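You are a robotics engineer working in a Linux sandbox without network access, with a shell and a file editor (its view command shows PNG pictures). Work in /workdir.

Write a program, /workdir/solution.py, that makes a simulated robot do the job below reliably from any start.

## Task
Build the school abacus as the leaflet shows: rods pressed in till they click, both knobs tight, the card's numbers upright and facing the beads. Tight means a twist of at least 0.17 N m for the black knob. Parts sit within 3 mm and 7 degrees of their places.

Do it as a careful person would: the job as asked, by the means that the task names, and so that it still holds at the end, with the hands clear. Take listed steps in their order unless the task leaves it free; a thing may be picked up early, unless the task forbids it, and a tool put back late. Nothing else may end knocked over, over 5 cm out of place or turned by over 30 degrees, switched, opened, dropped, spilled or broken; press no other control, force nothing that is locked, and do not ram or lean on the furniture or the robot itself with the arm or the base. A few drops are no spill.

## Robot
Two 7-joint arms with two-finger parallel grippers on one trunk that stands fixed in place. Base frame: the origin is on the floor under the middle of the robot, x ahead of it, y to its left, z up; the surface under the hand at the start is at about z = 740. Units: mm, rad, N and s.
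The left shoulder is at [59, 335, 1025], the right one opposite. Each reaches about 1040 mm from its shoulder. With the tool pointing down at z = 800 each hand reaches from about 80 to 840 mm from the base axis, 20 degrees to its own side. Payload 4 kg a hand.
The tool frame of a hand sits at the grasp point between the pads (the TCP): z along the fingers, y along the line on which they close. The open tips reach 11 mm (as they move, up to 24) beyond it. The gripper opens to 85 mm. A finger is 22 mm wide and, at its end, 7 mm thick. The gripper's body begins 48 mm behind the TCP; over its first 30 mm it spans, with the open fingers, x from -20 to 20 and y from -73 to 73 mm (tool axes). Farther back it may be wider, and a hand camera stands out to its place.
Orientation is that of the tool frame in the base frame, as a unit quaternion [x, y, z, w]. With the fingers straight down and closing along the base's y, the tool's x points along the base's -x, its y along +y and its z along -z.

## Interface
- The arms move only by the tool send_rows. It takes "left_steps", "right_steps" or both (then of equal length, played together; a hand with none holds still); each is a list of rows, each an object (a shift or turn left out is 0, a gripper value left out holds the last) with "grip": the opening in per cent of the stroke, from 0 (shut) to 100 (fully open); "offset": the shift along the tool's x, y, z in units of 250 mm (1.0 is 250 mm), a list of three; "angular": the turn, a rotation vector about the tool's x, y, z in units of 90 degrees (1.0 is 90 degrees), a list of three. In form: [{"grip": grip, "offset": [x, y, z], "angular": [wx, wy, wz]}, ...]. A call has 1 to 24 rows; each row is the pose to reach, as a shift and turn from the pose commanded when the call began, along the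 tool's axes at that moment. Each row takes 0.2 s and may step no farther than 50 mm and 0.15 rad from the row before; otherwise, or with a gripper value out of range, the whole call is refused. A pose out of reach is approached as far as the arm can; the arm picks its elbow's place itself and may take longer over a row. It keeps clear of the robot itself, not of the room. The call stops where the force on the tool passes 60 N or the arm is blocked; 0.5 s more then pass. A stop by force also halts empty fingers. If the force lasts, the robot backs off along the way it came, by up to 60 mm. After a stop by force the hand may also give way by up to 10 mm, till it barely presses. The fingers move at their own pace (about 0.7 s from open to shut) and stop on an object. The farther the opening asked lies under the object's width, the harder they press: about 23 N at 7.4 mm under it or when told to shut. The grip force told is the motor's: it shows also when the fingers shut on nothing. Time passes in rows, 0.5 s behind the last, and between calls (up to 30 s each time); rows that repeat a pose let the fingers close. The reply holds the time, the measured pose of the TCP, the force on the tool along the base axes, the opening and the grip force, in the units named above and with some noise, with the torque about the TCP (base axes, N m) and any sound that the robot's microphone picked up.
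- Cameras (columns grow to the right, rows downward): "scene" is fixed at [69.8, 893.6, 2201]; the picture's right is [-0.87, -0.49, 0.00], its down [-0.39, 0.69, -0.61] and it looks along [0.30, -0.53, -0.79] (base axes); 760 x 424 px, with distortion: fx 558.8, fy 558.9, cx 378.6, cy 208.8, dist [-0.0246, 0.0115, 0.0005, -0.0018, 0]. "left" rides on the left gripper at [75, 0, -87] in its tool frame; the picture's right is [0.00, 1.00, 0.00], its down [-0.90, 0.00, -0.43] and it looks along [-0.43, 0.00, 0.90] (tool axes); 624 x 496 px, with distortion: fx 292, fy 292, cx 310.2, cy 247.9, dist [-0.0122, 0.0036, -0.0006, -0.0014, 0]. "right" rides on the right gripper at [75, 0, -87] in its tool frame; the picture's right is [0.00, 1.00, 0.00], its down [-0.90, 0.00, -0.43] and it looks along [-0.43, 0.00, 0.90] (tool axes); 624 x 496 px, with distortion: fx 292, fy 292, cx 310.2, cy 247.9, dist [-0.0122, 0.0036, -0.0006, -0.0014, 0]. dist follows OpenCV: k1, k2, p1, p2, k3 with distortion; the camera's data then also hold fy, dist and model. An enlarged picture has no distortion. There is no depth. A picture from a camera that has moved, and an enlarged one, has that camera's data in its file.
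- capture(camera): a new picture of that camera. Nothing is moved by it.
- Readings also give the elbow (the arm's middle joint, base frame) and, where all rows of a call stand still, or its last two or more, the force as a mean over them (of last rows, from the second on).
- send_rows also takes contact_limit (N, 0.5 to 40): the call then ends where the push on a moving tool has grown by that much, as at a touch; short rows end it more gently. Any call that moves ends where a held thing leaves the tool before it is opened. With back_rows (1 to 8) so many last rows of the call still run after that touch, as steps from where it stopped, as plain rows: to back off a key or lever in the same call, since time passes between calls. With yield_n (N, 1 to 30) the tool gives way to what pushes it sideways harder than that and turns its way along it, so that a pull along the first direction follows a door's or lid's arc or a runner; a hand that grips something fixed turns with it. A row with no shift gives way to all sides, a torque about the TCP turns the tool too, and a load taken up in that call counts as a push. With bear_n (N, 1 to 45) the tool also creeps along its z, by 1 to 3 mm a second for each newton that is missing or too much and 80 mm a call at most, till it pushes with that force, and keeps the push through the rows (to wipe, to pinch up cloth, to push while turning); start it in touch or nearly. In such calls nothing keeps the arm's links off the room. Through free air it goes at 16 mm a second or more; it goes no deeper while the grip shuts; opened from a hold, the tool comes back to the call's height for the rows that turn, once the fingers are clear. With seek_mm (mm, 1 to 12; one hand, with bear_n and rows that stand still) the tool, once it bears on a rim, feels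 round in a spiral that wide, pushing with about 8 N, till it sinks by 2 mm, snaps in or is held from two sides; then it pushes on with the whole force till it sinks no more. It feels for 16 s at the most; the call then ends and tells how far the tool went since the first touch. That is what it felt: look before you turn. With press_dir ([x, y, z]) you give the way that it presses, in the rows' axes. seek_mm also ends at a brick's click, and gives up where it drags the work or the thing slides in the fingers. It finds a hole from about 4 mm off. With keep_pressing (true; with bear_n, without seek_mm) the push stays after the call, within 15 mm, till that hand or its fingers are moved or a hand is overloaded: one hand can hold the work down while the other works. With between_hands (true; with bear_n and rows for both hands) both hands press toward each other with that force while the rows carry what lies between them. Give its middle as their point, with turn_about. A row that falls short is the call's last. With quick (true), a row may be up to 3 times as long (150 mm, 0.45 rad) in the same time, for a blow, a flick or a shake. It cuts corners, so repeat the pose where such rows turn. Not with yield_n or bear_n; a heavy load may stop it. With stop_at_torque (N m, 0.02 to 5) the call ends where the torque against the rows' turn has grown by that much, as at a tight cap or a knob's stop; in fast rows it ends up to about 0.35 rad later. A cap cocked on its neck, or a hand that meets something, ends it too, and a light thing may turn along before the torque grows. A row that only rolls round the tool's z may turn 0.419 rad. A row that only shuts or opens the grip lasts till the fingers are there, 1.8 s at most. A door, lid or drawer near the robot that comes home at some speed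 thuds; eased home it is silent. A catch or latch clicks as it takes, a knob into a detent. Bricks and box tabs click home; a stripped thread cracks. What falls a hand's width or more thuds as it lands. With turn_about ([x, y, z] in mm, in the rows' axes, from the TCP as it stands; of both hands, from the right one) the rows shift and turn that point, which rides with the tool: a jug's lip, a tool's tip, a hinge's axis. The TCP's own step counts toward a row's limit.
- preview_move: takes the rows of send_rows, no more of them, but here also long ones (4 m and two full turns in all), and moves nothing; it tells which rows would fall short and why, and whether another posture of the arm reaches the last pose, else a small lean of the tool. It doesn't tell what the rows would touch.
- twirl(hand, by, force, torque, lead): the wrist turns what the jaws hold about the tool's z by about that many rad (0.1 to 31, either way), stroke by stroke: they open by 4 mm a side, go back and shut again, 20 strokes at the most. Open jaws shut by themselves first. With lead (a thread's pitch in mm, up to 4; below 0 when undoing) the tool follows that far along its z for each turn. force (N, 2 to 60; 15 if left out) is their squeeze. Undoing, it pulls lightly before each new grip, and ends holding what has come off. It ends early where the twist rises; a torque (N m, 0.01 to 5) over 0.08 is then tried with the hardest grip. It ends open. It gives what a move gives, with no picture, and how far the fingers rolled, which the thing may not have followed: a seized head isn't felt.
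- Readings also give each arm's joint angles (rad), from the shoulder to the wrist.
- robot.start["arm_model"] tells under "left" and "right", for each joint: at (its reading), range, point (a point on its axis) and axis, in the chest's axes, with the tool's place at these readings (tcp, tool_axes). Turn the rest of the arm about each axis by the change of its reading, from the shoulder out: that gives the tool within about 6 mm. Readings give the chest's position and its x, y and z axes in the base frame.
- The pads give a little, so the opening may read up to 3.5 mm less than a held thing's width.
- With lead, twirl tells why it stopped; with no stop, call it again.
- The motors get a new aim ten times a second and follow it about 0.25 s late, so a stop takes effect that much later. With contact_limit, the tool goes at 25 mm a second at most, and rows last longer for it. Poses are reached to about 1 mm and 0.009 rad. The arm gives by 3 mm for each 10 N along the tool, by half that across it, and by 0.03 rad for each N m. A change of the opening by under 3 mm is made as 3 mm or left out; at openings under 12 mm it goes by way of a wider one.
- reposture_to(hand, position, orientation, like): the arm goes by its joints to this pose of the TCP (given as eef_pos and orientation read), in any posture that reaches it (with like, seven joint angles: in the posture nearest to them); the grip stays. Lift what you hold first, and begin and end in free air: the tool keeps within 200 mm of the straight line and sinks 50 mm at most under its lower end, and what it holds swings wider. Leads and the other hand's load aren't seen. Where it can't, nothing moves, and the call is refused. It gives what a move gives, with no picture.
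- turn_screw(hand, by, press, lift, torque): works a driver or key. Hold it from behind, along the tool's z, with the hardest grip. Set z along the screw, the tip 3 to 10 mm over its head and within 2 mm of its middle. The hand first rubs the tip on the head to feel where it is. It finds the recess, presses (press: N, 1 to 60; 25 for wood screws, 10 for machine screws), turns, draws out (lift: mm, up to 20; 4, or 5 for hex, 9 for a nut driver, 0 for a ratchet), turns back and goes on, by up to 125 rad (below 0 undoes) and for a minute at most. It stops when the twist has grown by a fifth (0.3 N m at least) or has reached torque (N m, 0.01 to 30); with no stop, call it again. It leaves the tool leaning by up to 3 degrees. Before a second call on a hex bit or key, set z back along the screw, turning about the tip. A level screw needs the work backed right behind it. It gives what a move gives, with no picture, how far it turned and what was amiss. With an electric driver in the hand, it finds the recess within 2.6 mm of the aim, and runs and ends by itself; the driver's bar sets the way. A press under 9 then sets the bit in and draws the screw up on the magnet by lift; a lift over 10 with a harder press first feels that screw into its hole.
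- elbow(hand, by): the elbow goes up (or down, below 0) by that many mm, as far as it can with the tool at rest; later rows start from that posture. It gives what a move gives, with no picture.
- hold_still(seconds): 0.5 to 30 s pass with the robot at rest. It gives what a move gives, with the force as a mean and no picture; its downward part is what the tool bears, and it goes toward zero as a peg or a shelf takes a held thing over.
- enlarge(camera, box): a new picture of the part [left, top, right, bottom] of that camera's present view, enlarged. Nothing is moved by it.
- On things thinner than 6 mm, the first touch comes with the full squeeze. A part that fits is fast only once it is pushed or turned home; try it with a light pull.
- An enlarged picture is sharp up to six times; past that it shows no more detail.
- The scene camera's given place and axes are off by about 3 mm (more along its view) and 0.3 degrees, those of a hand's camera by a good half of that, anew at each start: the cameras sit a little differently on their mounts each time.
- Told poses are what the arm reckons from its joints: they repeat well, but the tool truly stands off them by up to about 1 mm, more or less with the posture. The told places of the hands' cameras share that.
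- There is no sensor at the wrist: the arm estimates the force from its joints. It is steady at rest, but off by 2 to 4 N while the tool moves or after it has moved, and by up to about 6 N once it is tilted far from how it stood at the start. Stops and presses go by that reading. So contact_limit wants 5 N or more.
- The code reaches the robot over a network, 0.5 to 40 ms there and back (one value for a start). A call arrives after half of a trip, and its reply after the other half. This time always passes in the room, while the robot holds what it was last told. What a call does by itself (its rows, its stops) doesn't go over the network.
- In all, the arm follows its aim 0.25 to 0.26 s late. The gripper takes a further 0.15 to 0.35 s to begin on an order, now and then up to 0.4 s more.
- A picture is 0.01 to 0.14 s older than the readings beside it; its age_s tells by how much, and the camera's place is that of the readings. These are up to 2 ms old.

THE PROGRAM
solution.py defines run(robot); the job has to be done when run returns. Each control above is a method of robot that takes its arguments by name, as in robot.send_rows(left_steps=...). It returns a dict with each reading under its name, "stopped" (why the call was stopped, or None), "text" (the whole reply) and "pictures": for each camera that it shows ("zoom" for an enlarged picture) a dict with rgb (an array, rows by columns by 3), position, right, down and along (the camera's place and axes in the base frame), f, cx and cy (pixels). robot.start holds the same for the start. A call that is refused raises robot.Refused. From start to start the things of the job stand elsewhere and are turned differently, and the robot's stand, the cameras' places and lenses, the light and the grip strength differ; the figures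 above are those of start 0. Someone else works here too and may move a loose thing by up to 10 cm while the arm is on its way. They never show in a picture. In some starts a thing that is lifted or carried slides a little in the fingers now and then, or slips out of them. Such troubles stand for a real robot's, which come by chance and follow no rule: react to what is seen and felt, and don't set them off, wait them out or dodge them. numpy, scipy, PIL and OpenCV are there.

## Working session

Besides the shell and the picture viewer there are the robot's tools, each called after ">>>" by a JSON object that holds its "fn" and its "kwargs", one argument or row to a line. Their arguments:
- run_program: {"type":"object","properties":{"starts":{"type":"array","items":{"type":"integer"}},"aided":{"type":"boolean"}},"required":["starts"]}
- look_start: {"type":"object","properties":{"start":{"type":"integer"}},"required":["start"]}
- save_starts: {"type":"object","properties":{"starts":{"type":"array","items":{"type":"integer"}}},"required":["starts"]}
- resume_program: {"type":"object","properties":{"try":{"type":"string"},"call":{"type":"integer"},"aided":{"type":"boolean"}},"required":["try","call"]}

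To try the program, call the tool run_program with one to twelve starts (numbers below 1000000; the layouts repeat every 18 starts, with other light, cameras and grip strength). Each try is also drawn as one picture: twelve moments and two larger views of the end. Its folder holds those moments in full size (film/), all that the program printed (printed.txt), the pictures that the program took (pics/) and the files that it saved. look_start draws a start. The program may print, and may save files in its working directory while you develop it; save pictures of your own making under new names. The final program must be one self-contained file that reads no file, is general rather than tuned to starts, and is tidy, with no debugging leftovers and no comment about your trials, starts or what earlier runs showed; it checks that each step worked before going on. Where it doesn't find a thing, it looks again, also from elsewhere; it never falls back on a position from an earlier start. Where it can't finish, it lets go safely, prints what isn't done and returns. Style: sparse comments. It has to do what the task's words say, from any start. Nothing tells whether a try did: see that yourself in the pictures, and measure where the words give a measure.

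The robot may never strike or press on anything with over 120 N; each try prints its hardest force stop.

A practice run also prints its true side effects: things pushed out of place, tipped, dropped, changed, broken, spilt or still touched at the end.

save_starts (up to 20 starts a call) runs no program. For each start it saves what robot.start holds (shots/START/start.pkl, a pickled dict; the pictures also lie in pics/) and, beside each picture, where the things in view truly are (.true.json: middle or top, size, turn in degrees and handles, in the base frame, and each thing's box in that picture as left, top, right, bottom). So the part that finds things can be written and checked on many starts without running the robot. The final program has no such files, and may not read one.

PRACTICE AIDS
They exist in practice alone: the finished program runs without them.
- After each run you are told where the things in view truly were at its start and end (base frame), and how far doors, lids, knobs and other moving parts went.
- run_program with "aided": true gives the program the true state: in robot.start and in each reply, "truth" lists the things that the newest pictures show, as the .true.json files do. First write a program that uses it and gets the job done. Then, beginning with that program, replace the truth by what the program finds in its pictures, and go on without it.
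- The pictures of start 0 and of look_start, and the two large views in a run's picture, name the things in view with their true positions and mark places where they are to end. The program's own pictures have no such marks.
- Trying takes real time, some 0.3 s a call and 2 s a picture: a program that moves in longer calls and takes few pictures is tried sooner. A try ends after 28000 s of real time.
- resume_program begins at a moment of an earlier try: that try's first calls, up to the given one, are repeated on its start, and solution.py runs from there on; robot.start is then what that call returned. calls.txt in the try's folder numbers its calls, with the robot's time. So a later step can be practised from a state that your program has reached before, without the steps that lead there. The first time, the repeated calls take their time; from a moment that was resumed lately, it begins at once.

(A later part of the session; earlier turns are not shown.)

```bash
cd /workdir; cat src/e_plan.py
```

```text
# hold: where the part lies in the tool's frame; gap: the opening with which the fingers come.
Grasp = namedtuple("Grasp", "cost arm pose hold gap width")
# above: the pose at which the part meets the rim of its seat; sink: how far the hand goes down from there.
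Plan = namedtuple("Plan", "cost grasp above sink")
LEANS = [angle * DEG for angle in (0, 10, -10, 20, -20, 30, 40, -28, -35, 50)]
ROD_LEANS = np.arange(-35, 66, 5) * DEG
# The tilts (degrees) at which a part rests, from how far off it falls there, and what work is then left.
RESTS = {KNOB: ((0, 28, 0), (90, 18, 7), (180, 28, 14)), BEAD: ((0, 54, 0), (90, 8, 7), (180, 54, 0))}
# How far a long part may slide down in the fingers before it leaves them.
SLIDE = 40.0
DRAG = 20.0
# Room kept beside the fingers. Edges are known only to a few millimetres, so the last resort is to feel the way.
ROOMY, BY_FEEL = (5, 3, 1), (-1, -3)


def cheapest(options):
    return min((option for option in options if option and option.cost < math.inf),
               key=lambda option: option.cost, default=None)


def feasible(options):
    plan = cheapest(options)
    if plan is None:
        raise Trouble("neither arm reaches the place")
    return plan


class Planner(Bench):
    """Chooses the arm and the hand's poses."""

    def all_yaws(self):
        return self.kit.yaw + np.arange(-225, 226, 15) * DEG

    def grasp(self, arm, thing, relief, lean, yaws, centred=False, margins=ROOMY):
        """The best way to take a bead or knob at this lean, by its rim or by its faces."""
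        best = Grasp(math.inf, arm, None, None, None, None)
        for yaw in yaws:
            skew = abs(thing.axis @ heading(yaw + 90 * DEG))
            if 0.45 < skew < 0.95:
                continue
            width = round(2 * extent(thing.kind, skew))
            tip = tip_reach(width)
            effort = arm.effort(holding(thing.p, yaw, lean, vec(0, 0, tip - 6.5)), 80) + 4 * min(skew, 1 - skew)
            for across, margin in product([0] if centred else [0, -3, 3, -6, 6], margins):
                cost, gap = effort + abs(across) / 4 + (5 - margin) ** 2 / 6, width + 5 + max(margin, 1)
                if cost < best.cost:
                    pose = holding(thing.p, yaw, lean, vec(across, 0, tip - 6.5))
                    pose = shifted(pose, max(0, 0.7 - relief.room(pose, hand_points(width, gap), margin)) * UP)
                    hold = (thing.p - pose.p) @ tool_axes(yaw, lean)
                    cost += (hold[2] - tip + 6.5) / 1.5
                    if cost < best.cost and tip - hold[2] > (2.4 if margin > 0 else 0.3) and abs(hold[0]) < 7.5:
                        best = Grasp(cost, arm, pose, hold, gap, width)
        return best

    def plan_bead(self, thing):
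        """From where a bead lies flat straight on to its rod."""
        relief, ahead = self.relief(thing.p, thing), self.relief()
        tip = self.kit.at(0, COLUMNS[thing.kind], ROD_W + 7)
        drop = ROD_W + 7 - 14 * self.stacks[thing.kind] - 8.5
        plans = []
        for arm, lean in product(self.arms, LEANS[:7]):
            if plans and cheapest(plans).cost < abs(lean) / (20 * DEG):
                continue
            grasp = self.grasp(arm, thing, relief, lean, self.all_yaws())
            for yaw in self.all_yaws() if grasp.pose else ():
                above = holding(tip, yaw, lean, grasp.hold)
                cost = grasp.cost + arm.effort(above, 20) + abs(lean) / (20 * DEG) + abs(yaw - grasp.pose.yaw) / 8
                if cost < math.inf:
                    sink = min(drop, ahead.room(above, hand_points(28, 36), 3) - 3)
                    if sink > 30:
                        plans.append(Plan(cost + (drop - sink) / 20 + 0.5 * (arm in self.parked), grasp, above, sink))
        return cheapest(plans)

    def plan_knob(self, thing, v):
        """From where a knob stands upright straight on to the post at v."""
        relief, plans = self.relief(thing.p, thing), []
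        for arm in self.arms:
            grasp = self.grasp(arm, thing, relief, 0.0, self.all_yaws(), centred=True)
            if grasp.pose:
                top = self.kit.at(0, v, STUD_W + 9)
                above = holding(top, arm.bearing(top) + arm.sign * 20 * DEG, 0.0, grasp.hold)
                plans.append(Plan(grasp.cost + 2 * arm.effort(above, 13), grasp, above, 3.5))
        return cheapest(plans)

    def plan_relay(self, thing, onward, margins):
        """To a free place on the tray, turned so that it lies flat there, or at least nearer to that."""
        relief, options = self.relief(thing.p, thing), []
        near = (vec(0, 12, -12, 24, -24, 36, -36)[:, None] * DEG + math.tau * vec(-1, 0, 1)).ravel()
        ways = [self.all_yaws()] if abs(thing.axis[2]) > LEVEL else [
            wrap(math.atan2(thing.axis[1], thing.axis[0]) + quarter * 90 * DEG) + near for quarter in range(4)]
        for arm, lean, yaws in product(self.arms, LEANS, ways):
            grasp = self.grasp(arm, thing, relief, lean, yaws, margins=margins)
            for down, (rest, basin, work) in product(LEANS if grasp.pose else (), RESTS[shape_of(thing.kind)]):
                axis = tool_axes(0, down) @ (thing.axis @ tool_axes(grasp.pose.yaw, lean))
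                topple = (math.acos(np.clip(axis[2], -1, 1)) / DEG - rest) / basin
                if abs(topple) < 1:
                    cost = grasp.cost + 4 * topple ** 2 + work + (abs(lean) + abs(down)) / (50 * DEG)
                    options.append((cost, grasp, down, axis, rest if work else 0))
        plans = []
        for cost, *option in sorted(options, key=lambda option: option[0])[:40]:
            if not plans or cost < cheapest(plans).cost - 1:
                plan = self.free_place(thing, *option, onward)
                plans += [plan._replace(cost=plan.cost + cost)] if plan else []
        return cheapest(plans)

    def free_place(self, thing, grasp, lean, axis, rest, onward):
        """Where to let go of a held thing at this lean, at which it has that axis while the hand faces along x."""
        arm, relief = grasp.arm, self.relief(None, thing)
        spots = self.kit.at([(u, v, TRAY_W) for u in range(-100, 101, 10) for v in range(-350, 351, 10)])
        spots = spots[relief.height(spots, 32) < spots[:, 2] + 1]
        _, first = np.unique(np.round(self.kit.local(spots) / 40), axis=0, return_index=True)
        skin = hand_points(grasp.width, 42)
        options = []
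        for spot, yaw in product(spots[first], self.all_yaws()[::2]):
            pose = holding(spot + (extent(thing.kind, axis[2]) + 1) * UP, yaw, lean, grasp.hold)
            cost = arm.effort(pose, 80) + np.linalg.norm(spot - self.kit.origin) / 300 + abs(yaw - grasp.pose.yaw) / 8
            options.append((cost, spot, pose))
        barred = set()
        for cost, spot, pose in sorted(options, key=lambda option: option[0]):
            lack = max(0, 0.7 - relief.room(pose, skin, 8)) if cost < math.inf and tuple(spot) not in barred else 99
            if lack < 5:
                facing = wrap(pose.yaw + math.atan2(axis[1], axis[0]))
                after = Thing(thing.kind, spot + extent(thing.kind, math.cos(rest * DEG)) * UP,
                              heading(facing) if rest == 90 else UP)
                yaws = facing + vec(-math.pi, math.pi)
                if rest != 90 and not onward(after):
                    barred.add(tuple(spot))
                elif rest != 90 or any(self.grasp(hand, after, relief, 30 * DEG, yaws).cost < 4 for hand in self.arms):
                    return Plan(cost + lack / 3, grasp, shifted(pose, (lack + 20) * UP), 20)
        return None

    def plan_drag(self, thing):
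        """To slide a part toward the open with the shut fingers on its top; above is where they end."""
        relief, plans = self.relief(thing.p, thing), []
        flat, top = abs(thing.axis[2]) > LEVEL, thing.p + extent(thing.kind, thing.axis[2]) * UP
        for way in circle(16) @ self.kit.axes.T:
            path = thing.p + np.outer(np.linspace(6, DRAG, 7), way)
            if relief.height(path, 10).max() > thing.p[2] - 2:
                continue
            around = relief.height(path[-1] + np.concatenate([22 * circle(16), 36 * circle(16)]))
            crowding = np.clip(around - thing.p[2] + 6, 0, 25).mean()
            spot = top + (6.5 * way if flat else -9 * thing.axis[2] * unit(thing.axis * (1, 1, 0)))
            for arm, yaw, lean in product(self.arms, self.all_yaws(), LEANS[:6]):
                # A leaning hand touches with its lowest edge.
                for across in [-math.copysign(10, lean)] if lean else (0, 9, -9):
                    pose = holding(spot, yaw, lean, vec(across, 0, tip_reach(0)))
                    cost = crowding + arm.effort(pose, 60) + abs(lean) / (20 * DEG) + abs(across) / 10
                    plans.append(Plan(cost, Grasp(0, arm, pose, None, 0, 0), shifted(pose, DRAG * way), 0))
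        plans = sorted((plan for plan in plans if plan.cost < math.inf), key=lambda plan: plan.cost)
        return next((plan for margin in (3, 1, -1) for plan in plans if plan.grasp.arm.effort(plan.above, 60) < math.inf
                     and all(relief.room(pose, hand_points(0), margin) > 3
                             for pose in between(plan.grasp.pose, plan.above, 8, 1))), None)

    def rod_grasps(self, rod, turn, offsets):
        """Ways to take a lying rod, each with the lean that then tilts it up by turn on the camera's side."""
        relief, options = self.relief(rod.p), []
        for arm, way, turns, after, offset in product(self.arms, (rod.axis, -rod.axis), (-1, 0, 1), ROD_LEANS, offsets):
            yaw, slant = math.atan2(way[1], way[0]) + turns * math.tau, after - turn
            pose = holding(rod.p + offset * way, yaw, slant + math.asin(way[2]), vec(0, 0, tip_reach(0) - 8))
            effort = arm.effort(pose, 80) if -36 * DEG < pose.lean < 66 * DEG else math.inf
            for gap, margin in ((18, 3), (13, 1)) if effort < math.inf else ():
                lack = max(0, -relief.room(pose, hand_points(6, gap), margin))
                bite = 8 * math.cos(slant) + 11 * abs(math.sin(slant)) - lack * math.hypot(*way[:2])
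                if bite > 2.4:
                    hold = (rod.p - pose.p - lack * UP) @ tool_axes(yaw, pose.lean)
                    # The tips come down on the floor, so as to reach under the rod's middle.
                    options.append((Grasp(effort + 3 - margin + 6 / bite, arm,
                                          shifted(pose, max(0, lack - 1.2) * UP), hold, gap, 6), after))
        return options

    def plan_rod(self, rod, colour):
        """From where a rod lies flat straight into its hole: the hand leans over by a right angle on the way."""
        relief, middle, plans = self.relief(), self.kit.at(0, COLUMNS[colour], ROD_HALF), []
        for up in (1, -1) if rod.axis[2] == 0 else ():
            for (grasp, lean), yaw in product(self.rod_grasps(rod, up * 90 * DEG, up * vec(14, 26)), self.all_yaws()):
                above = holding(middle, yaw, lean, grasp.hold)
                cost = grasp.cost + grasp.arm.effort(above, 60) + abs(yaw - grasp.pose.yaw) / 8
                plans.append(Plan(cost, grasp, above, 13))
        return next((plan for plan in sorted(plans, key=lambda plan: plan.cost)
                     if plan.cost < 7 and relief.room(plan.above, hand_points(17), 6) > 19), None)

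    def plan_rod_relay(self, rod, colour):
        """To a free place on the tray from which a rod can be stood up."""
        options = self.rod_grasps(rod, 0, (0, 12, -12, 24, -24, 33, -33, 42, -42))
        if not options:
            return None
        grasp, lean = min(options, key=lambda option: option[0].cost + 4 * abs(option[1]) + abs(option[0].hold[0]) / 15)
        relief, plans = self.relief(), []
        for u, v, yaw in product(range(-105, 126, 15), range(-330, 331, 30), self.all_yaws()[::2]):
            after = Thing("rod", self.kit.at(u, v, TRAY_W + 3), heading(yaw))
            line = after.p + np.outer(np.linspace(-45, 45, 7), after.axis)
            if relief.height(line, 16).max() < after.p[2] < relief.height(line).min() + 4:
                above = holding(after.p + 20 * UP, yaw, lean, grasp.hold)
                plans.append((Plan(grasp.arm.effort(above, 60) + math.hypot(u, v) / 300, grasp, above, 20), after))
        return next((plan for plan, after in sorted(plans, key=lambda option: option[0].cost) if plan.cost < 7
                     and relief.room(plan.above, hand_points(6, 26), 6) > 12 and self.plan_rod(after, colour)), None)

    def plan_carry(self, source, rim, sink, depth, gap, width, via=None):
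        """For a part that is gripped across the kit's u at source, and set in from rim.

        A rod goes by way of the point via and, being round, may be turned.
        """
        def effort(arm, pose, lift):
            return min(arm.effort(pose, lift + SLIDE), arm.effort(pose, lift) + 3)

        relief, hold, plans = self.relief(), vec(0, 0, depth), []
        for arm, side, lean in product(self.arms, (90 * DEG, -90 * DEG), LEANS[:7]):
            pose = holding(source.origin, source.yaw + side, lean, hold)
            cramped = relief.room(pose, hand_points(gap), 3) < 0
            grasp = Grasp(effort(arm, pose, 30) + abs(lean) / (15 * DEG) + 8 * cramped, arm, pose, hold, gap, width)
            for yaw in [rim.yaw + side] if via is None else self.all_yaws():
                above = holding(rim.origin, yaw, lean, hold)
                cost = grasp.cost + effort(arm, above, 15) + abs(yaw - pose.yaw) / 8
                cost += 0 if via is None else min(arm.effort(above._replace(p=via), SLIDE + 30), 3)
                if cost < math.inf and relief.room(above, hand_points(width + 11), 2) > sink + 2:
                    plans.append(Plan(cost, grasp, above, sink))
        return feasible(plans)

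    def plan_touch(self, p):
        """To come down on a point with the shut fingers."""
        hold = vec(0, 3.5, tip_reach(0))
        poses = [(arm, holding(p, arm.bearing(p) - arm.sign * 30 * DEG, lean, hold))
                 for arm in self.arms for lean in (0, 10 * DEG)]
        return feasible(Plan(arm.effort(pose, 20) + 10 * pose.lean + 0.5 * (arm in self.parked),
                             Grasp(0, arm, pose, hold, 0, 0), pose, 0) for arm, pose in poses)
```

```bash
cd /workdir; cat src/f_job.py
```

```text
# load: points on the part, in the tool's frame; home: where it came from, and socket: how deep it stood in there.
Held = namedtuple("Held", "grasp load home socket")


def spiral(pitch, reach, stretch=1.0):
    """Offsets on a honeycomb, the nearest first; stretch favours the first axis."""
    points = pitch * np.array([(a + b / 2, b * 0.866) for a in range(-9, 10) for b in range(-9, 10)])
    far = np.linalg.norm(points / (stretch, 1), axis=1)
    return points[np.argsort(far, kind="stable")][:np.count_nonzero(far <= reach)]


def grips(arm, width):
    return max(0.7, width - 4.5) < arm.gap < width + 1.5


class Hands(Planner):
    """Taking, carrying and setting in."""

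    def __init__(self, robot):
        super().__init__(robot)
        self.held = None
        self.drag_first = False

    def attempt(self, what, step, *args):
        for _ in range(8):
            try:
                return step(*args)
            except (Trouble, self.robot.Refused) as trouble:
                print(f"{what}: {trouble}")
                self.put_back()
                self.oriented.clear()
                self.surveyed = False
        raise Trouble(f"{what} did not come off")

    def ready(self, plan):
        """Have the arm that is to do the work find the base."""
        arm = plan.grasp.arm
        self.use(arm)
        if arm not in self.oriented:
            self.orient(arm)
        return arm

    def take(self, grasp, outline, lift, socket=0.0):
        """Grip a part from the pose over it and lift it; outline: points on the part."""
        arm = grasp.arm
        if not arm.move(grasp.pose, pace=6, contact_limit=6) and arm.lower(grasp.pose.p[2]) > grasp.pose.p[2] + 2.5:
            arm.shunned.append(grasp.pose)
            arm.rise(lift)
            raise Missed("something is in the fingers' way")
        arm.grip(0)
        if not grips(arm, grasp.width):
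            arm.shunned += [grasp.pose] * (arm.gap > 0.7)
            arm.grip(grasp.gap)
            arm.rise(lift)
            raise Missed("the grip missed")
        self.held = Held(grasp, (outline - arm.aim.p) @ arm.aim_axes, arm.aim, socket)
        self.left.heard = self.right.heard = ""
        arm.rise(lift, pace=10)
        self.check_grip()

    def check_grip(self):
        grasp = self.held.grasp
        if grasp.arm.gap < 0.7:
            raise Dropped("the part has slipped out of the fingers")
        if not grips(grasp.arm, grasp.width):
            self.held = self.held._replace(grasp=grasp._replace(width=grasp.arm.gap + 1))
            raise Trouble("the part has turned in the fingers")

    def carry(self, goal, slide=0.0):
        """To slide over the goal: a long part gets that much room under it, as far as the arm reaches.

        Any other part is carried low, for it would roll far if it fell from high up.
        """
        arm, load, low = self.held.grasp.arm, self.held.load, not slide
        while slide and math.inf in [arm.strain(shifted(pose, (slide + 5) * UP)) for pose in (arm.aim, goal)]:
            slide = max(0, slide - 10)
        load = np.concatenate([load, load - slide * arm.aim_axes[2]])
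        try:
            self.travel(arm, shifted(goal, slide * UP), load=load, pace=35.0, low=low)
        finally:
            arm.shunned += [self.held.grasp.pose] * arm.fell_short
            self.check_grip()

    def feel_in(self, rim, depth, offsets, enough=None):
        """Lower the held part into its seat; where it lands on the rim, lift it and try next to that place."""
        arm, enough = self.held.grasp.arm, enough or max(depth - 3, depth / 2)
        start, axes = arm.aim, tool_axes(arm.aim.yaw, 0.0)[:, :2]

        def sinks_in(offset):
            arm.move(start._replace(p=start.p + axes @ offset + (arm.aim.p[2] - start.p[2]) * UP))
            level = arm.lower(rim - depth - 3)
            self.check_grip()
            return level < rim - enough or "snap" in arm.heard

        if sinks_in(offsets[0]):
            return
        # The part may have slid in the fingers, so the rim's height is felt for beside the seat.
        first = arm.p[2]
        arm.rise(depth + 3)
        if sinks_in((0, 6)):
            return
        rim = arm.p[2]
        for offset in offsets[0 if first < rim - enough else 1:]:
            arm.rise(3 + max(0, rim - arm.p[2]))
            if sinks_in(offset):
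                return
        raise Trouble("the part does not go in")

    def push_home(self):
        """Press the held rod on till it clicks; the fingers keep it from leaning in its hole."""
        arm = self.held.grasp.arm
        start, room = arm.aim, self.relief().room(arm.aim, hand_points(6), 2) - 1
        for depth, force in ((10, 12), (22, 25)):
            if "snap" not in arm.heard:
                arm.move(shifted(start, -np.clip(room, 0, depth) * UP), pace=1.5, contact_limit=force)

    def set_in(self, plan, offsets, slide, press=False, enough=None):
        """Carry the held part to its seat and leave it there; False if it fell from the fingers before that."""
        try:
            self.carry(shifted(plan.above, 12 * UP), slide)
            self.feel_in(plan.above.p[2], plan.sink, offsets, enough)
        except Dropped as trouble:
            print(trouble)
            self.release(plan.grasp.gap)
            self.surveyed = False
            return False
        if press:
            self.push_home()
        self.release(plan.grasp.width + 11)
        return True

    def release(self, gap):
        arm, self.held = self.held.grasp.arm, None
        arm.grip(gap)

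    def put_back(self):
        """Return what the hand still holds to where it came from, or else set it down where the hand is."""
        if self.held is None:
            return
        grasp, _, home, socket = self.held
        try:
            self.check_grip()
            self.carry(shifted(home, (socket + 15) * UP), SLIDE if socket else 0.0)
            if socket:
                self.feel_in(home.p[2] + socket, socket, spiral(1.5, 5.0))
            else:
                grasp.arm.lower(home.p[2])
        except (Trouble, self.robot.Refused):
            if grasp.arm.gap > 0.7:
                grasp.arm.lower(home.p[2] - socket, pace=4)
        self.release(grasp.gap)
        grasp.arm.rise(30)

    def feel_height(self, p):
        """How far over the point p the shut fingers come down on something."""
        self.ready(self.plan_touch(p))
        _, grasp, touch, _ = self.plan_touch(p)
        arm = grasp.arm
        self.travel(arm, shifted(touch, 22 * UP), gap=0)
        arm.lower(touch.p[2] + 7)
        height = arm.lower(touch.p[2] - 6, pace=1.2) - touch.p[2]
        arm.rise(20)
        return height

    def pick(self, thing, grasp):
        """Take a bead or knob, if it still lies where it was seen."""
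        arm = grasp.arm
        self.travel(arm, shifted(grasp.pose, 35 * UP), gap=grasp.gap)
        seen, score = track(arm.look(thing.p + 26 * circle(8)), thing)
        if score < 0.15 or np.linalg.norm(seen - thing.p) > 4:
            raise Trouble("the part is no longer where it was")
        self.take(grasp, thing.p + box_points(*[(-14, 14)] * 3, 7), 25)
        self.forget(thing)

    def fetch(self, kind, direct):
        """Take up a bead or knob so that it can go straight to its place; the plan for that."""
        def outlook(thing):
            floor = min(self.relief(thing.p, thing).height(thing.p), self.kit.origin[2] + TRAY_W)
            plan = direct(Thing(kind, vec(*thing.p[:2], floor + extent(kind, 1.0)), UP))
            return (plan.cost, plan.grasp.arm, thing) if plan else (50, self.nearer(thing.p), thing)

        thing = None
        for _ in range(10):
            _, arm, thing = min(map(outlook, [thing] if thing else self.known(kind)), key=lambda option: option[0])
            thing = self.inspect(arm, thing)
            if thing is None:
                continue
            neighbours = [other for other in self.loose[:-1] if np.linalg.norm(other.p - thing.p) < 65]
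            plan = direct(thing) if thing.axis[2] > LEVEL else None
            if plan is None:
                neighbours = [other if other.axis is not None else self.inspect(arm, other) for other in neighbours]
                plan = direct(thing) if thing.axis[2] > LEVEL else None
            if plan is not None:
                self.ready(plan)
                plan = direct(thing) or plan
                self.pick(thing, plan.grasp)
                return plan
            thing = self.relay(thing, direct) or self.make_room(thing, neighbours, direct)
        raise Trouble("no such part could be taken")

    def make_room(self, thing, neighbours, onward):
        """Clear a neighbour away, or else get the thing out of its narrow place, by a drag and by feel in turn."""
        if any(other and self.relay(other, lambda after: True) for other in neighbours):
            return
        ways = [lambda: self.drag(thing), lambda: self.relay(thing, onward, BY_FEEL)]
        self.drag_first = not self.drag_first
        if not any(way() for way in (ways if self.drag_first else reversed(ways))):
            raise Trouble("there is no room to take the part")

    def drag(self, thing):
        """Slide a thing toward the open under the shut fingers; None if there is no way to."""
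        plan = self.plan_drag(thing)
        if plan is None:
            return None
        arm, start = plan.grasp.arm, plan.grasp.pose
        shift = plan.above.p - start.p
        self.travel(arm, shifted(start, 15 * UP), gap=0)
        arm.lower(start.p[2] - 5)
        arm.move(shifted(arm.aim, shift - UP), pace=2.5, contact_limit=15)
        arm.rise(25, pace=8)
        self.forget(thing)
        self.loose.append(Thing(thing.kind, thing.p + shift, None))
        return self.loose[-1]

    def relay(self, thing, onward, margins=ROOMY):
        """Lay a thing down at a better place; None if there is no way to."""
        plan = self.plan_relay(thing, onward, margins)
        if plan is None:
            return None
        self.pick(thing, plan.grasp)
        self.loose.append(Thing(thing.kind, self.lay_down(plan, 42), None))
        return self.loose[-1]

    def lay_down(self, plan, gap):
        """Leave the held part on the tray; where it was let go."""
        arm = plan.grasp.arm
        self.carry(plan.above)
        arm.lower(plan.above.p[2] - plan.sink, pace=4)
        self.check_grip()
        place = arm.p + arm.axes @ plan.grasp.hold
        self.release(gap)
        arm.rise(25, pace=10)
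        return place


class Job(Hands):
    """The steps of the leaflet."""

    def __init__(self, robot):
        super().__init__(robot)
        self.holder = None
        self.clicked = set()
        self.last_plan = None

    def set_up(self):
        self.look_for_kit()
        for arm in (self.right, self.left):
            self.calibrate(arm)
        self.tray_yaw = (self.left.kit.yaw + self.right.kit.yaw) / 2
        self.survey_table()

    def stand_rod(self, colour):
        astray = len(self.rods) + len(self.spare_rods) < len(COLUMNS)
        rod = self.find_rod() if astray else None
        plan = self.take_spare_rod(colour) if rod is None else self.take_lying_rod(rod, colour)
        if self.set_in(plan, spiral(1.1, 2.3, 1.5), SLIDE, press=True):
            plan.grasp.arm.rise(65)
        elif self.feel_height(self.kit.at(0, COLUMNS[colour], ROD_W)) < -4:
            raise Trouble("the rod is not in its hole")
        if any("snap" in arm.heard for arm in self.arms):
            self.clicked.add(colour)
        self.rods.add(colour)
        self.spare_rods = HOLDER_HOLES[:4 - len(self.rods)]
        self.oriented.clear()

    def take_spare_rod(self, colour):
        def plan_of():
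            holder = self.holder or Kit(self.kit.at(HOLDER), self.kit.yaw)
            return self.plan_carry(Kit(holder.at(0.7, hole, 32), holder.yaw),
                                   Kit(self.kit.at(0, COLUMNS[colour], 58), self.kit.yaw), 13, 0, 26, 6, via)

        # The way leads behind the post, not over the narrow gap in front of the base.
        via = self.kit.at(45, -150, 70)
        self.spare_rods = HOLDER_HOLES[:4 - len(self.rods)]
        hole = self.spare_rods[-1]
        arm = self.ready(plan_of())
        if self.holder is None:
            spots = self.kit.at(box_points((-22, 22), (-92, 92), (1, 2), 200) + HOLDER)
            self.holder = self.search(arm, spots, lambda view: find_holder(view, self.kit), "the rods' holder",
                                      near=220, tilt=2 * DEG)
        plan = plan_of()
        self.travel(plan.grasp.arm, shifted(plan.grasp.pose, 65 * UP), gap=plan.grasp.gap)
        try:
            self.take(plan.grasp, self.holder.at(box_points((-4, 4), (hole - 4, hole + 4), (-26, 66), 8)), 34, 26)
        except Missed:
            self.spare_rods = self.spare_rods[:-1]
            raise
        if plan.grasp.arm.effort(plan.above._replace(p=via), SLIDE + 30) < 3:
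            self.carry(plan.above._replace(p=via), SLIDE)
        return plan

    def take_lying_rod(self, rod, colour):
        """Take up a rod that has fallen, after laying it at a better place if need be."""
        for _ in range(3):
            direct = self.plan_rod(rod, colour)
            if direct is not None:
                self.ready(direct)
            plan = (self.plan_rod(rod, colour) or direct) if direct else self.plan_rod_relay(rod, colour)
            if plan is None:
                break
            arm = plan.grasp.arm
            self.travel(arm, shifted(plan.grasp.pose, 30 * UP), gap=plan.grasp.gap)
            self.take(plan.grasp, rod.p + np.outer(np.linspace(-50, 50, 21), rod.axis) - 3 * UP, 25)
            if direct is not None:
                return plan
            rod = self.inspect_rod(Thing("rod", self.lay_down(plan, 26), heading(plan.above.yaw)))
            if rod is None:
                break
        raise Trouble("the fallen rod cannot be taken up")

    def press_rod(self, colour):
        """With a fingertip, unless it has clicked in the grip."""
        if colour in self.clicked:
            return
        self.ready(self.plan_touch(self.kit.at(0, COLUMNS[colour], ROD_W)))
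        _, grasp, touch, _ = self.plan_touch(self.kit.at(0, COLUMNS[colour], ROD_W))
        arm, above = grasp.arm, shifted(touch, 7 * UP)
        self.travel(arm, above, gap=0)
        arm.heard = ""
        for force in (20, 40):
            # The arm gives like a spring.
            arm.move(shifted(touch, -(4 + 0.75 * force) * UP), pace=2.5, contact_limit=force)
            arm.move(above)
            if "snap" in arm.heard:
                self.clicked.add(colour)
                return
        raise Trouble("the rod has not clicked")

    def count(self, colour, arm):
        spots = np.concatenate([self.kit.at(0, COLUMNS[colour], 14 * k) + 22 * circle(8) for k in (1, BEADS[colour])])
        # Seen from the back, the label behind the stack would pass for one more bead.
        sides = [heading(self.kit.yaw + turn * DEG) for turn in (180, 150, 210, 125, 235)]
        view = self.look_at(arm, spots, near=160, tilt=36 * DEG, sides=sides)
        self.stacks[colour] = count_beads(view, self.kit, colour)

    def thread_bead(self, colour, count):
        if not self.surveyed:
            self.count(colour, self.nearer(self.kit.at(0, COLUMNS[colour], 0)))
        if self.stacks[colour] >= count:
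            return
        plan = self.fetch(colour, self.plan_bead)
        arm = plan.grasp.arm
        self.carry(shifted(plan.above, 13 * UP))
        self.feel_in(plan.above.p[2], 14, spiral(2.0, 3.0, 1.5))
        arm.lower(plan.above.p[2] - plan.sink, pace=4)
        self.release(36)
        self.stacks[colour] += 1
        arm.move(shifted(plan.above, 10 * UP), pace=25)
        self.count(colour, arm)
        if self.stacks[colour] < count:
            raise Trouble("the bead is not on its rod")

    def fit_rail(self):
        if not self.rail_on:
            self.set_rail_on()
        height = self.feel_height(self.kit.at(0, 0, RAIL_W))
        self.rail_on = height > -4
        if not -4 < height < 2.5:
            raise Trouble("the rail does not lie on its posts")

    def set_rail_on(self):
        def plan_of():
            return self.plan_carry(Kit(rail.at(0, 0, -5), rail.yaw),
                                   Kit(self.kit.at(0, 0, STUD_W + 5), self.kit.yaw), 20, 14, 40, 22)

        rail = Kit(self.kit.at(RAIL_REST), self.kit.yaw)
        self.oriented.clear()
        arm = self.ready(plan_of())
        spots = rail.at(box_points((-16, 16), (-134, 134), (1, 2), 300))
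        rail = self.search(arm, spots, lambda view: find_rail(view, rail), "the rail", near=200, tilt=8 * DEG)
        plan = plan_of()
        self.travel(plan.grasp.arm, shifted(plan.grasp.pose, 30 * UP), gap=plan.grasp.gap)
        self.take(plan.grasp, rail.at(box_points((-11, 11), (-132, 132), (-10, 0), 8)), 20)
        self.set_in(plan, spiral(1.5, 3.0, 1.3), 15)
        self.rail_on = True
        plan.grasp.arm.rise(30)

    def screw_knob(self, v):
        if v not in self.knobs:
            self.oriented.clear()
            plan = self.fetch("knob", lambda thing: self.plan_knob(thing, v))
            self.carry(shifted(plan.above, 12 * UP))
            # The stud enters so little that the rim's height always has to be felt.
            self.feel_in(plan.above.p[2] - 4, plan.sink, spiral(1.2, 2.6, 1.3))
            self.last_plan, self.held = plan._replace(above=plan.grasp.arm.aim), None
            self.knobs.add(v)
        self.tighten(self.last_plan)
        height = self.feel_height(self.kit.at(0, v, KNOB_W))
        if height < -4:
            self.knobs.remove(v)
        if not -4 < height < 2.5:
            raise Trouble("the knob is not down on the rail")

    def tighten(self, plan):
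        arm, pose = plan.grasp.arm, plan.above
        if np.linalg.norm(arm.aim.p - pose.p) > 1:
            self.travel(arm, shifted(pose, 30 * UP), gap=40)
            arm.move(pose, pace=4, contact_limit=6)
            arm.twirl(-6)
        for _ in range(7):
            # The wrist's estimate of the twist is coarse, hence the wide margin.
            tight = arm.twirl(31, force=15, torque=2.7 * TIGHT) > 2 * TIGHT
            if tight or arm.gap < 20:
                break
            arm.move(Pose(vec(*pose.p[:2], max(arm.aim.p[2], pose.p[2] - 7)), arm.aim.yaw, 0.0))
        there = arm.gap > 20
        arm.rise(30, gap=45)
        if there and not tight:
            raise Trouble("the knob does not come tight")

    def look_at_card(self, arm, foot):
        """The middle of the card's row of numbers in the kit's frame, and the row's slope."""
        near = Kit(self.kit.at(foot) + FIELDS_W * UP, self.kit.yaw)
        spots = near.at(box_points((-18, -16), (-100, 100), (-18, 18), 300))
        middle, slope = self.search(arm, spots, lambda view: find_card(view, near), "the card", near=170,
                                    tilt=25 * DEG, sides=[-heading(near.yaw)])
        return *self.kit.local(middle), slope

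    def plan_card(self, fields):
        source = Kit(vec(*fields[:2], self.kit.origin[2] + TRAY_W + 107), self.kit.yaw)
        return self.plan_carry(source, Kit(self.kit.at(SLOT_U, 0, 107), self.kit.yaw), -SLOT_W, 0, 34, 3)

    def insert_card(self):
        if self.card != "fitted":
            self.set_card_in()
        arm, pose, slide = self.last_plan.grasp.arm, shifted(self.last_plan.above, 10 * UP), 0.0
        for _ in range(10):
            self.steady_card(arm, pose, slide)
            try:
                u, v, w, slope = self.look_at_card(arm, (SLOT_U, 0, SLOT_W))
            except Trouble:
                self.card = "at rest"
                raise
            # A card that slopes rests with one end on the slot's end.
            slide = -(v + FIELDS_W * slope) if abs(slope) > 0.04 else 0.0
            if abs(u + 1.5 - SLOT_U) > 4:
                pose = shifted(pose, math.copysign(0.5, SLOT_U - u) * heading(self.kit.yaw))
            elif not slide:
                break
        if abs(v) > 3.5 or abs(w - FIELDS_W - SLOT_W) > 3:
            raise Trouble("the card is not down in its slot")

    def set_card_in(self):
        self.oriented.clear()
        arm = self.ready(self.plan_card(self.kit.at(CARD_REST)))
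        u, v, *_ = self.look_at_card(arm, CARD_REST)
        # The card leans in its stand, and comes upright in the grip.
        middle = self.kit.at(np.clip(CARD_REST[0], u + 1.5 - CARD_LEAN, u + 1.5 + CARD_LEAN), v, TRAY_W)
        self.last_plan = plan = self.plan_card(middle)
        self.travel(plan.grasp.arm, shifted(plan.grasp.pose, 60 * UP), gap=plan.grasp.gap)
        self.take(plan.grasp, Kit(middle, self.kit.yaw).at(box_points((-3, 3), (-95, 95), (0, 125), 8)), 24, 16)
        self.card = "in hand"
        try:
            self.set_in(plan, spiral(1.2, 3.0), SLIDE, enough=3)
            self.card = "fitted"
        finally:
            self.card = "at rest" if self.card == "in hand" else self.card

    def steady_card(self, arm, pose, slide):
        """The card has play in its slot: slide it along by so much, and bring it upright between loose fingers."""
        if np.linalg.norm((arm.p - pose.p)[:2]) > 5:
            self.travel(arm, shifted(pose, 35 * UP), gap=38)
        arm.move(pose, pace=8)
        if slide:
            arm.grip(0)
            arm.move(shifted(pose, self.kit.axes @ (0, slide, 1.5)), pace=2, contact_limit=6)
            arm.grip(14)
        arm.grip(5.5)
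        arm.rise(0, dwell=6)
        arm.rise(30, pace=4)


def run(robot):
    job = Job(robot)
    steps = [("finding the kit", job.set_up)]
    steps += [(f"standing the {colour} column's rod", job.stand_rod, colour) for colour in COLUMNS]
    steps += [(f"pressing in the {colour} column's rod", job.press_rod, colour) for colour in reversed(COLUMNS)]
    steps += [(f"threading {colour} bead {k + 1}", job.thread_bead, colour, k + 1)
              for colour, count in BEADS.items() for k in range(count)]
    steps += [("fitting the top rail", job.fit_rail)]
    steps += [(f"tightening the {side} knob", job.screw_knob, v) for side, v in zip(("right", "left"), POSTS)]
    steps += [("standing the card in its slot", job.insert_card)]
    try:
        while steps:
            job.attempt(*steps[0])
            steps.pop(0)
    except (Trouble, robot.Refused):
        print("Not done: " + "; ".join(step[0] for step in steps))
    for arm in job.arms if job.kit else ():
        try:
            job.park(arm)
        except (Trouble, robot.Refused):
            print(f"The {arm.side} hand is not back at rest")
```

```bash
cd /workdir; cat tr.py; cat tl.py; cat devlib.py | head -60; ls runs | tail -30; for s in 132 133 134 135 136 137 138 139 140 141 142 143; do echo "== $s"; grep -v Traceback runs/044_start$s/printed.txt | grep -E "^drop|Not|real|carry" | head -12; done
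```

```text
import sys,re
d=sys.argv[1]; a=int(sys.argv[2]) if len(sys.argv)>2 else 0; b=int(sys.argv[3]) if len(sys.argv)>3 else 99999
pat=sys.argv[4] if len(sys.argv)>4 else '.'
import glob
f=sorted(glob.glob(f'runs/*{d}*/trace.txt'))[-1]
for l in open(f):
    if not re.match(r'\s*\d+ ',l): continue
    n=int(l.split()[0])
    l=re.sub(r"(left|right) joints allow a turn about the tool's z of: \[.*?\]( \| )?",'',l.rstrip())
    l=re.sub(r"stopped in row \d+ \(\w+ hand\): the force on the tool changed by as much.*",'',l)
    if re.search(r'! send_rows\s*$',l) or not a<=n<=b or not re.search(pat,l): continue
    print(re.sub(r' +',' ',l)[:330])
from devlib import *
def tlog(d):
    f=sorted(glob.glob(f'runs/*{d}*/log.pkl'))[-1]; L=pickle.load(open(f,'rb')); out={}
    for e in L:
        e['picture']['rgb']=cv2.imdecode(e['picture']['rgb'],1)
        e['view']=View(e['picture'],e['white'],*e['eye']); e['kit']=e['kit'] and Kit(*e['kit']); out[e['no']]=e
    return out
def show(d,nos,cols=4,scale=0.6,name='tmp/a.png'):
    L=tlog(d); ims=[]
    for n in nos:
        im=gam(L[n]['view']); cv2.putText(im,str(n),(5,25),0,0.9,(255,0,255),2); ims.append(im)
    montage(name,ims,cols,scale)
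if __name__=='__main__': show(sys.argv[1],eval(sys.argv[2]),*map(eval,sys.argv[3:]))
import glob, json, pickle, sys, os
for _f in sorted(glob.glob('/workdir/src/*.py')): exec(compile(open(_f).read(),_f,'exec'),globals())
np.set_printoptions(precision=2,suppress=True,linewidth=200)
def pic(f):
    f=f[:-4] if f.endswith('.png') else f
    d=json.load(open(f+'.json')); d['rgb']=cv2.imread(f+'.png')[:,:,::-1].copy(); return d
def truth(i): return json.load(open(f'/workdir/shots/{i%18}/pics/000_scene.true.json'))['things']
def true_kit(i):
    rail=np.array([x for x in truth(i) if x['name']=='top rail'][0]['centre'])
    return Kit(vec(rail[0]+92,rail[1],774),0)
def u8(view,g=170): return np.clip(view.rgb*g,0,255).astype(np.uint8)
def montage(name,ims,cols,scale=1):
    H=max(a.shape[0] for a in ims); W=max(a.shape[1] for a in ims)
    ims=[np.pad(a,((0,H-a.shape[0]),(0,W-a.shape[1]),(0,0))) for a in ims]
    while len(ims)%cols: ims.append(np.zeros_like(ims[0]))
    M=np.vstack([np.hstack(ims[i:i+cols]) for i in range(0,len(ims),cols)])
    scale=min(scale,1900/M.shape[1])
    if scale!=1: M=cv2.resize(M,None,fx=scale,fy=scale,interpolation=cv2.INTER_AREA)
    cv2.imwrite(name,M[:,:,::-1])
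def load_log(d):
    log=pickle.load(open(d+'/log.pkl','rb'))
    eyes={e['side']:e for e in log if e['tag']=='eye'}
    out=[]
    for e in log:
        if 'picture' in e:
            e['picture']['rgb']=cv2.imdecode(e['picture']['rgb'],1)
            E=eyes[e['side']]; e['view']=View(e['picture'],E['white'],E['turn'],E['shift']); e['kit']=Kit(*E['kit']); e['eye']=E
            out.append(e)
    return out
def gam(v,g=0.6): return (255*np.clip(v.rgb/1.15,0,1)**g).astype(np.uint8).copy()
def grouped(log):
    G={}
    for e in log:
        if isinstance(e['tag'],tuple): G.setdefault((e['tag'][0],tuple(e['tag'][1])),[]).append(e)
    return G
041_start104
041_start90
041_start95
042_start108
042_start113
042_start122
043_start156
043_start157
043_start158
043_start159
043_start160
043_start161
043_start162
043_start163
043_start164
043_start165
043_start166
043_start167
044_start132
044_start133
044_start134
044_start135
044_start136
044_start137
044_start138
044_start139
044_start140
044_start141
044_start142
044_start143
== 132
real 597 sim 441.7 calls 251
== 133
drop 1 blue [-21.  63.  13.] t90 ok 76 s
real 811 sim 708.2 calls 395
== 134
drop 1 yellow [-54. -86.  -9.] t90 ok 70 s
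drop 2 yellow [22. 15. 12.] t134 FAILED at call 504
drop 3 green [ 84. 110. -15.] t180 ok 66 s
drop 4 green unseen or on its rod FAILED at call 905
drop 5 blue counted as on its rod: unseen or on its rod
real 1430 sim 1575.4 calls 969
== 135
drop 1 blue [ 86. -96. -15.] t0 ok 40 s
drop 2 blue [-67. -79. -15.] t180 ok 36 s
drop 3 blue [-63.  31. -15.] t0 ok 32 s
drop 4 blue [180.  36. -27.] t180 ok 39 s
real 856 sim 794.5 calls 452
== 136
drop 1 yellow [188.  82. -27.] t180 ok 45 s
drop 2 yellow [25. 51.  7.] t180 FAILED at call 548
drop 3 green counted as on its rod: unseen or on its rod
drop 4 blue [121.  77.  -9.] t90 ok 55 s
drop 5 blue [-67. 131.  -9.] t90 ok 60 s
drop 6 blue [ 69. 185. -15.] t0 ok 36 s
drop 7 blue [-60. 144. -15.] t0 ok 35 s
drop 8 blue [-59. 105. -15.] t0 ok 31 s
drop 9 blue [ 72. -19. -15.] t180 ok 40 s
real 1415 sim 1468.6 calls 872
== 137
drop 1 yellow [ 175. -180.  -27.] t180 ok 55 s
drop 2 yellow [-122. -316. -767.] t0 FAILED at call 483
drop 3 green [ 78. -19. -15.] t0 ok 31 s
drop 4 green [128. -78.  -9.] t90 ok 64 s
drop 5 green [24. -5.  7.] t0 ok 44 s
drop 6 green [-51.  20. -11.] t150 ok 57 s
drop 7 green [-150.   96.  -22.] t132 ok 55 s
drop 8 green [163. -74. -27.] t180 ok 36 s
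drop 9 blue [-21. -80.  12.] t40 ok 451 s
drop 10 blue [133.  22. -15.] t0 ok 46 s
real 1666 sim 1879.9 calls 1143
== 138
drop 1 yellow [-186.   28.  -27.] t180 ok 37 s
drop 2 yellow counted as on its rod: [28. 23.  7.] t0
drop 3 green [ 77. 156. -15.] t0 ok 38 s
drop 4 green [-66. 151. -15.] t0 ok 35 s
drop 5 green [ 37. -64.   7.] t180 ok 40 s
drop 6 green [179.  27. -20.] t90 ok 82 s
drop 7 green [-120.  207.  -15.] t180 ok 30 s
drop 8 green [ 27. -56.   7.] t0 ok 39 s
drop 9 blue [135. 135. -15.] t0 ok 39 s
real 1183 sim 1128.8 calls 657
== 139
drop 1 green [-58. -68. -15.] t180 ok 38 s
drop 2 green [-58.  -3. -15.] t0 ok 35 s
drop 3 green [-384.  -37. -721.] t0 FAILED at call 565
real 1157 sim 1006.4 calls 629
== 140
drop 1 blue [-62. -12. -15.] t0 ok 34 s
drop 2 blue [ 65.  79. -10.] t32 ok 94 s
real 794 sim 679.8 calls 399
== 141
drop 1 green [203.  33. -27.] t0 ok 38 s
drop 2 green [-57.  53. -15.] t180 ok 34 s
drop 3 green counted as on its rod: [44. -2.  7.] t180
drop 4 blue [-11. -53.  13.] t127 ok 60 s
drop 5 blue [13.  4. 13.] t50 FAILED at call 551
real 1045 sim 960.1 calls 551
== 142
drop 1 yellow [40. 92.  7.] t0 ok 47 s
drop 2 yellow [35.  4. 13.] t90 FAILED at call 573
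drop 3 green [10.  5. 13.] t128 ok 72 s
drop 4 green [-63.  28. -15.] t180 ok 34 s
drop 5 green [136. -43.  -9.] t90 ok 61 s
drop 6 green [109.  97. -15.] t0 ok 44 s
real 1320 sim 1412.7 calls 824
== 143
drop 1 green [112.  93. -16.] t0 ok 54 s
real 705 sim 614.9 calls 341
```

```bash
cd /workdir; cat t_drag.py; cat fake.py
```

```text
from fake import *
seed=int(sys.argv[1]); rng=np.random.default_rng(seed); t0=time.time(); n={}
while time.time()-t0<float(sys.argv[2]):
    i=int(rng.integers(18)); job=Job(Fake(i)); kit=job.kit=true_kit(i); job.rods=set(COLUMNS); job.spare_rods=()
    knob=rng.random()<0.2; order=list(COLUMNS); c=4 if knob else int(rng.integers(1,4))
    for col in order[:c]: job.stacks[col]=BEADS[col]
    if not knob: job.stacks[order[c]]=int(rng.integers(BEADS[order[c]]))
    job.rail_on=knob; kind='knob' if knob else order[c]
    edge=rng.random()<0.3; R=job.relief()
    for _ in range(2000):
        u,v=rng.uniform(-28,40),rng.uniform(-135,135)
        p=kit.at(u,v,0); h=R.height(p); ax=heading(rng.uniform(0,6.3)) if edge else UP
        if h>779: continue
        if edge:
            side=np.cross(ax,UP); pts=p+np.array([a*side+b*ax for a in (-10,0,10) for b in (-(7 if knob else 5),0,(7 if knob else 5))])
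            ok=R.height(pts).max()<=h
        else: ok=R.height(p,11)<=h
        if ok: break
    th=Thing(kind,vec(p[0],p[1],h+extent(kind,ax[2])),ax); 
    direct=(lambda t:job.plan_knob(t,118.)) if knob else job.plan_bead
    tag=''; info=[]
    for step in range(4):
        job.loose=[th]
        if (th.axis[2]>LEVEL and direct(th)) or job.plan_relay(th,direct,ROOMY): tag+='g'; break
        t1=time.time(); d=job.plan_drag(th)
        if d is None: tag+='F' if job.plan_relay(th,direct,BY_FEEL) else 'N'; break
        tag+='d'; q=th.p+d.above.p-d.grasp.pose.p; info.append('->%s l%.0f c%.1f %.1fs'%(kit.local(q)[:2].round(),d.above.lean/DEG,d.cost,time.time()-t1))
        th=Thing(kind,vec(*q[:2],R.height(q,3)+extent(kind,th.axis[2])),th.axis)
    n[tag]=n.get(tag,0)+1
    if tag!='g': print(tag,i,kind,job.stacks[kind] if not knob else '',np.round([u,v]),'edge %.0f'%(math.atan2(ax[1],ax[0])/DEG) if edge else 'flat',*info,flush=True)
print(n)
from devlib import *
import devlib, time, copy, traceback
G=devlib.__dict__
class Refused(Exception): pass
class Fake:
    Refused=Refused
    def __init__(s,i):
        s.start=pickle.load(open(f'shots/{i}/start.pkl','rb')); s.r={k:v for k,v in s.start.items() if k!='pictures'}
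        s.t=0; s.width=0; s.calls=0; s.worst=0
    def send_rows(s,left_steps=None,right_steps=None,**o):
        side='left' if left_steps else 'right'; rows=left_steps or right_steps
        assert len(rows)<=24
        p=np.array(s.r[side+'_eef_pos']); R=Rotation.from_quat(s.r[side+'_orientation'])
        lo,lr=np.zeros(3),Rotation.identity()
        for row in rows:
            off=250*np.array(row.get('offset',[0,0,0.])); rot=Rotation.from_rotvec(np.array(row.get('angular',[0,0,0.]))*math.pi/2)
            assert np.linalg.norm(off-lo)<=50 and (rot*lr.inv()).magnitude()<=0.15
            lo,lr=off,rot
            if 'grip' in row: s.r[side+'_finger_gap']=max(row['grip']*0.85,s.width if row['grip']==0 else 0); s.width=s.width if row['grip']==0 else 0
        s.r[side+'_eef_pos']=(p+R.apply(lo)).tolist(); s.r[side+'_orientation']=(R*lr).as_quat().tolist()
        s.t+=0.2*len(rows)+0.5; s.calls+=1
        return dict(s.r,stopped=None,text='heard: snap' if o.get('contact_limit',0)>=20 else '')
    def reposture_to(s,hand,position,orientation,like):
        s.r[hand+'_eef_pos'],s.r[hand+'_orientation'],s.r[hand+'_joint angles']=position,orientation,like
        return dict(s.r,stopped=None,text='')
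    def twirl(s,hand,**o):
        s.r[hand+'_finger_gap']=33; s.width=0
        return dict(s.r,stopped='x',text='the twist at the wrist rose')
def play(i,seed=0,knobs=None,verbose=True):
    rng=np.random.default_rng(seed+i); robot=Fake(i); kit=true_kit(i); T={}
    for c in ('scene','left','right'):
        for t in json.load(open(f'shots/{i}/pics/000_{c}.true.json'))['things']:
            if 'bead' in t['name']: T[tuple(t['centre'])]=t
    world=[]
    for t in T.values():
        p=np.array(t['centre'],float)+(0,0,1)*np.array(t['tilt']==90); tilt=t['tilt']%180; tilt=min(tilt,180-tilt)*DEG; u,v,_=kit.local(p)
        az=(t['yaw']+90)*DEG+math.pi/2
        if 0<tilt<80*DEG: az=[math.pi,0,math.pi/2,-math.pi/2][int(np.argmax([-132-u,u-148,v-380,-380-v]))]+rng.uniform(-0.55,0.55)
        world.append(Thing(t['name'].split()[0],p,math.cos(tilt)*UP+math.sin(tilt)*heading(az)))
    job=Job(robot); job.kit=kit
    def rk():
        while True:
            u,v=rng.uniform(-175,70),rng.uniform(-430,-150); p=kit.at(u,v,0); R=job.relief(); h=R.height(p)
            if R.height(p,14)<=h and h<753 and all(np.linalg.norm((p-t.p)[:2])>27 for t in world): return vec(p[0],p[1],h+9)
    for k in range(2): world.append(Thing('knob',rk(),UP*(1 if rng.random()<0.7 else -1)))
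    log=[]
    def setup():
        for a in job.arms: a.kit=kit
        job.tray_yaw=0.0
        job.loose=[Thing(t.kind,vec(*t.p[:2],754),None) for t in world]
    job.set_up=setup
    def st_():
        if not job.surveyed: setup(); job.surveyed=True
    job.survey_table=st_
    fh=job.feel_height; job.feel_height=lambda p:fh(p)*0
    G['count_beads']=lambda v,k,c:job.stacks[c]
    Arm.look=lambda self,points=None: 1
    Arm.resync0=getattr(Arm,'resync0',Arm.resync)
    def resync(self):
        if hasattr(self,'aim'):
            yaw=self.aim.yaw; Arm.resync0(self); self.aim=self.aim._replace(yaw=yaw+wrap(self.aim.yaw-yaw))
        else: Arm.resync0(self)
    Arm.resync=resync
    G['find_labels']=lambda view,k,span=5:[(v,kit.at(LABEL_U,v,LABEL_W)) for v in COLUMNS.values()]
    G['find_holder']=lambda view,k:Kit(kit.at(HOLDER),0); G['find_rail']=lambda view,near:near; G['find_card']=lambda view,near:(near.at(-1.5,0,0),0.0)
    G['track']=lambda view,thing,*a,**k:(thing.p,1.0)
    G['fit_thing']=lambda kind,views,near,k:min((t for t in world if t.kind==kind),key=lambda t:np.linalg.norm(t.p-near))
    st={}
    take0=job.take
    def take(grasp,*a):
        robot.width=grasp.width; take0(grasp,*a)
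        g=grasp; log.append('%s%d%s'%(g.arm.side[0],round(g.pose.lean/DEG),'' if g.cost<2.5 else '(%.0f)'%g.cost))
    job.take=take
    pick0=job.pick
    def pick(thing,grasp):
        pick0(thing,grasp); world[:]=[t for t in world if t is not thing]; st['axis']=thing.axis@grasp.arm.axes
    job.pick=pick
    pr0=job.plan_relay
    def pr(thing,on,m):
        t0=time.time(); plan=pr0(thing,on,m); st['plan']=plan
        log.append('[%s %s tilt %.0f %s %.0fs]'%(thing.kind,kit.local(thing.p)[:2].round().astype(int),math.acos(thing.axis[2])/DEG,plan and 'down %.0f c%.1f'%(plan.above.lean/DEG,plan.cost),time.time()-t0)); return plan
    job.plan_relay=pr
    relay0=job.relay
    def relay(thing,direct,*a):
        m=relay0(thing,direct,*a)
        if m is None: return m
        a=st['plan'].grasp.arm.axes@st['axis']
        a=a*np.sign(a[2]) if m.kind!='knob' else a
        a=UP if a[2]>(0.75 if m.kind=='knob' else 0.4) else unit(a*(1,1,0)) if abs(a[2])<0.4 else -UP if a[2]<-0.75 else None
        world.append(Thing(m.kind,vec(*m.p[:2],752+extent(m.kind,a[2])),a)); return m
    job.relay=relay
    mv=Arm.__dict__.get('move0') or Arm.move; Arm.move0=mv
    def move(self,*goals,**o):
        for a,b in zip((self.aim,)+goals,goals):
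            if any(self.strain(p,True)==math.inf for p in between(a,b,30,0.2)): log.append('UNREACH%s'%np.round([*b.p,b.yaw/DEG,b.lean/DEG])); break
        return mv(self,*goals,**o)
    Arm.move=move
    J=G['Job']; G['Job']=lambda r:job
    t0=time.time()
    try: run(robot)
    finally: G['Job']=J
    print(i,kit.origin[:2],'sim %.0f cpu %.0f calls %d'%(robot.t,time.time()-t0,robot.calls),' '.join(log),flush=True)
if __name__=='__main__':
    for i in eval(sys.argv[1]): play(i,int(sys.argv[2]) if len(sys.argv)>2 else 0)
```

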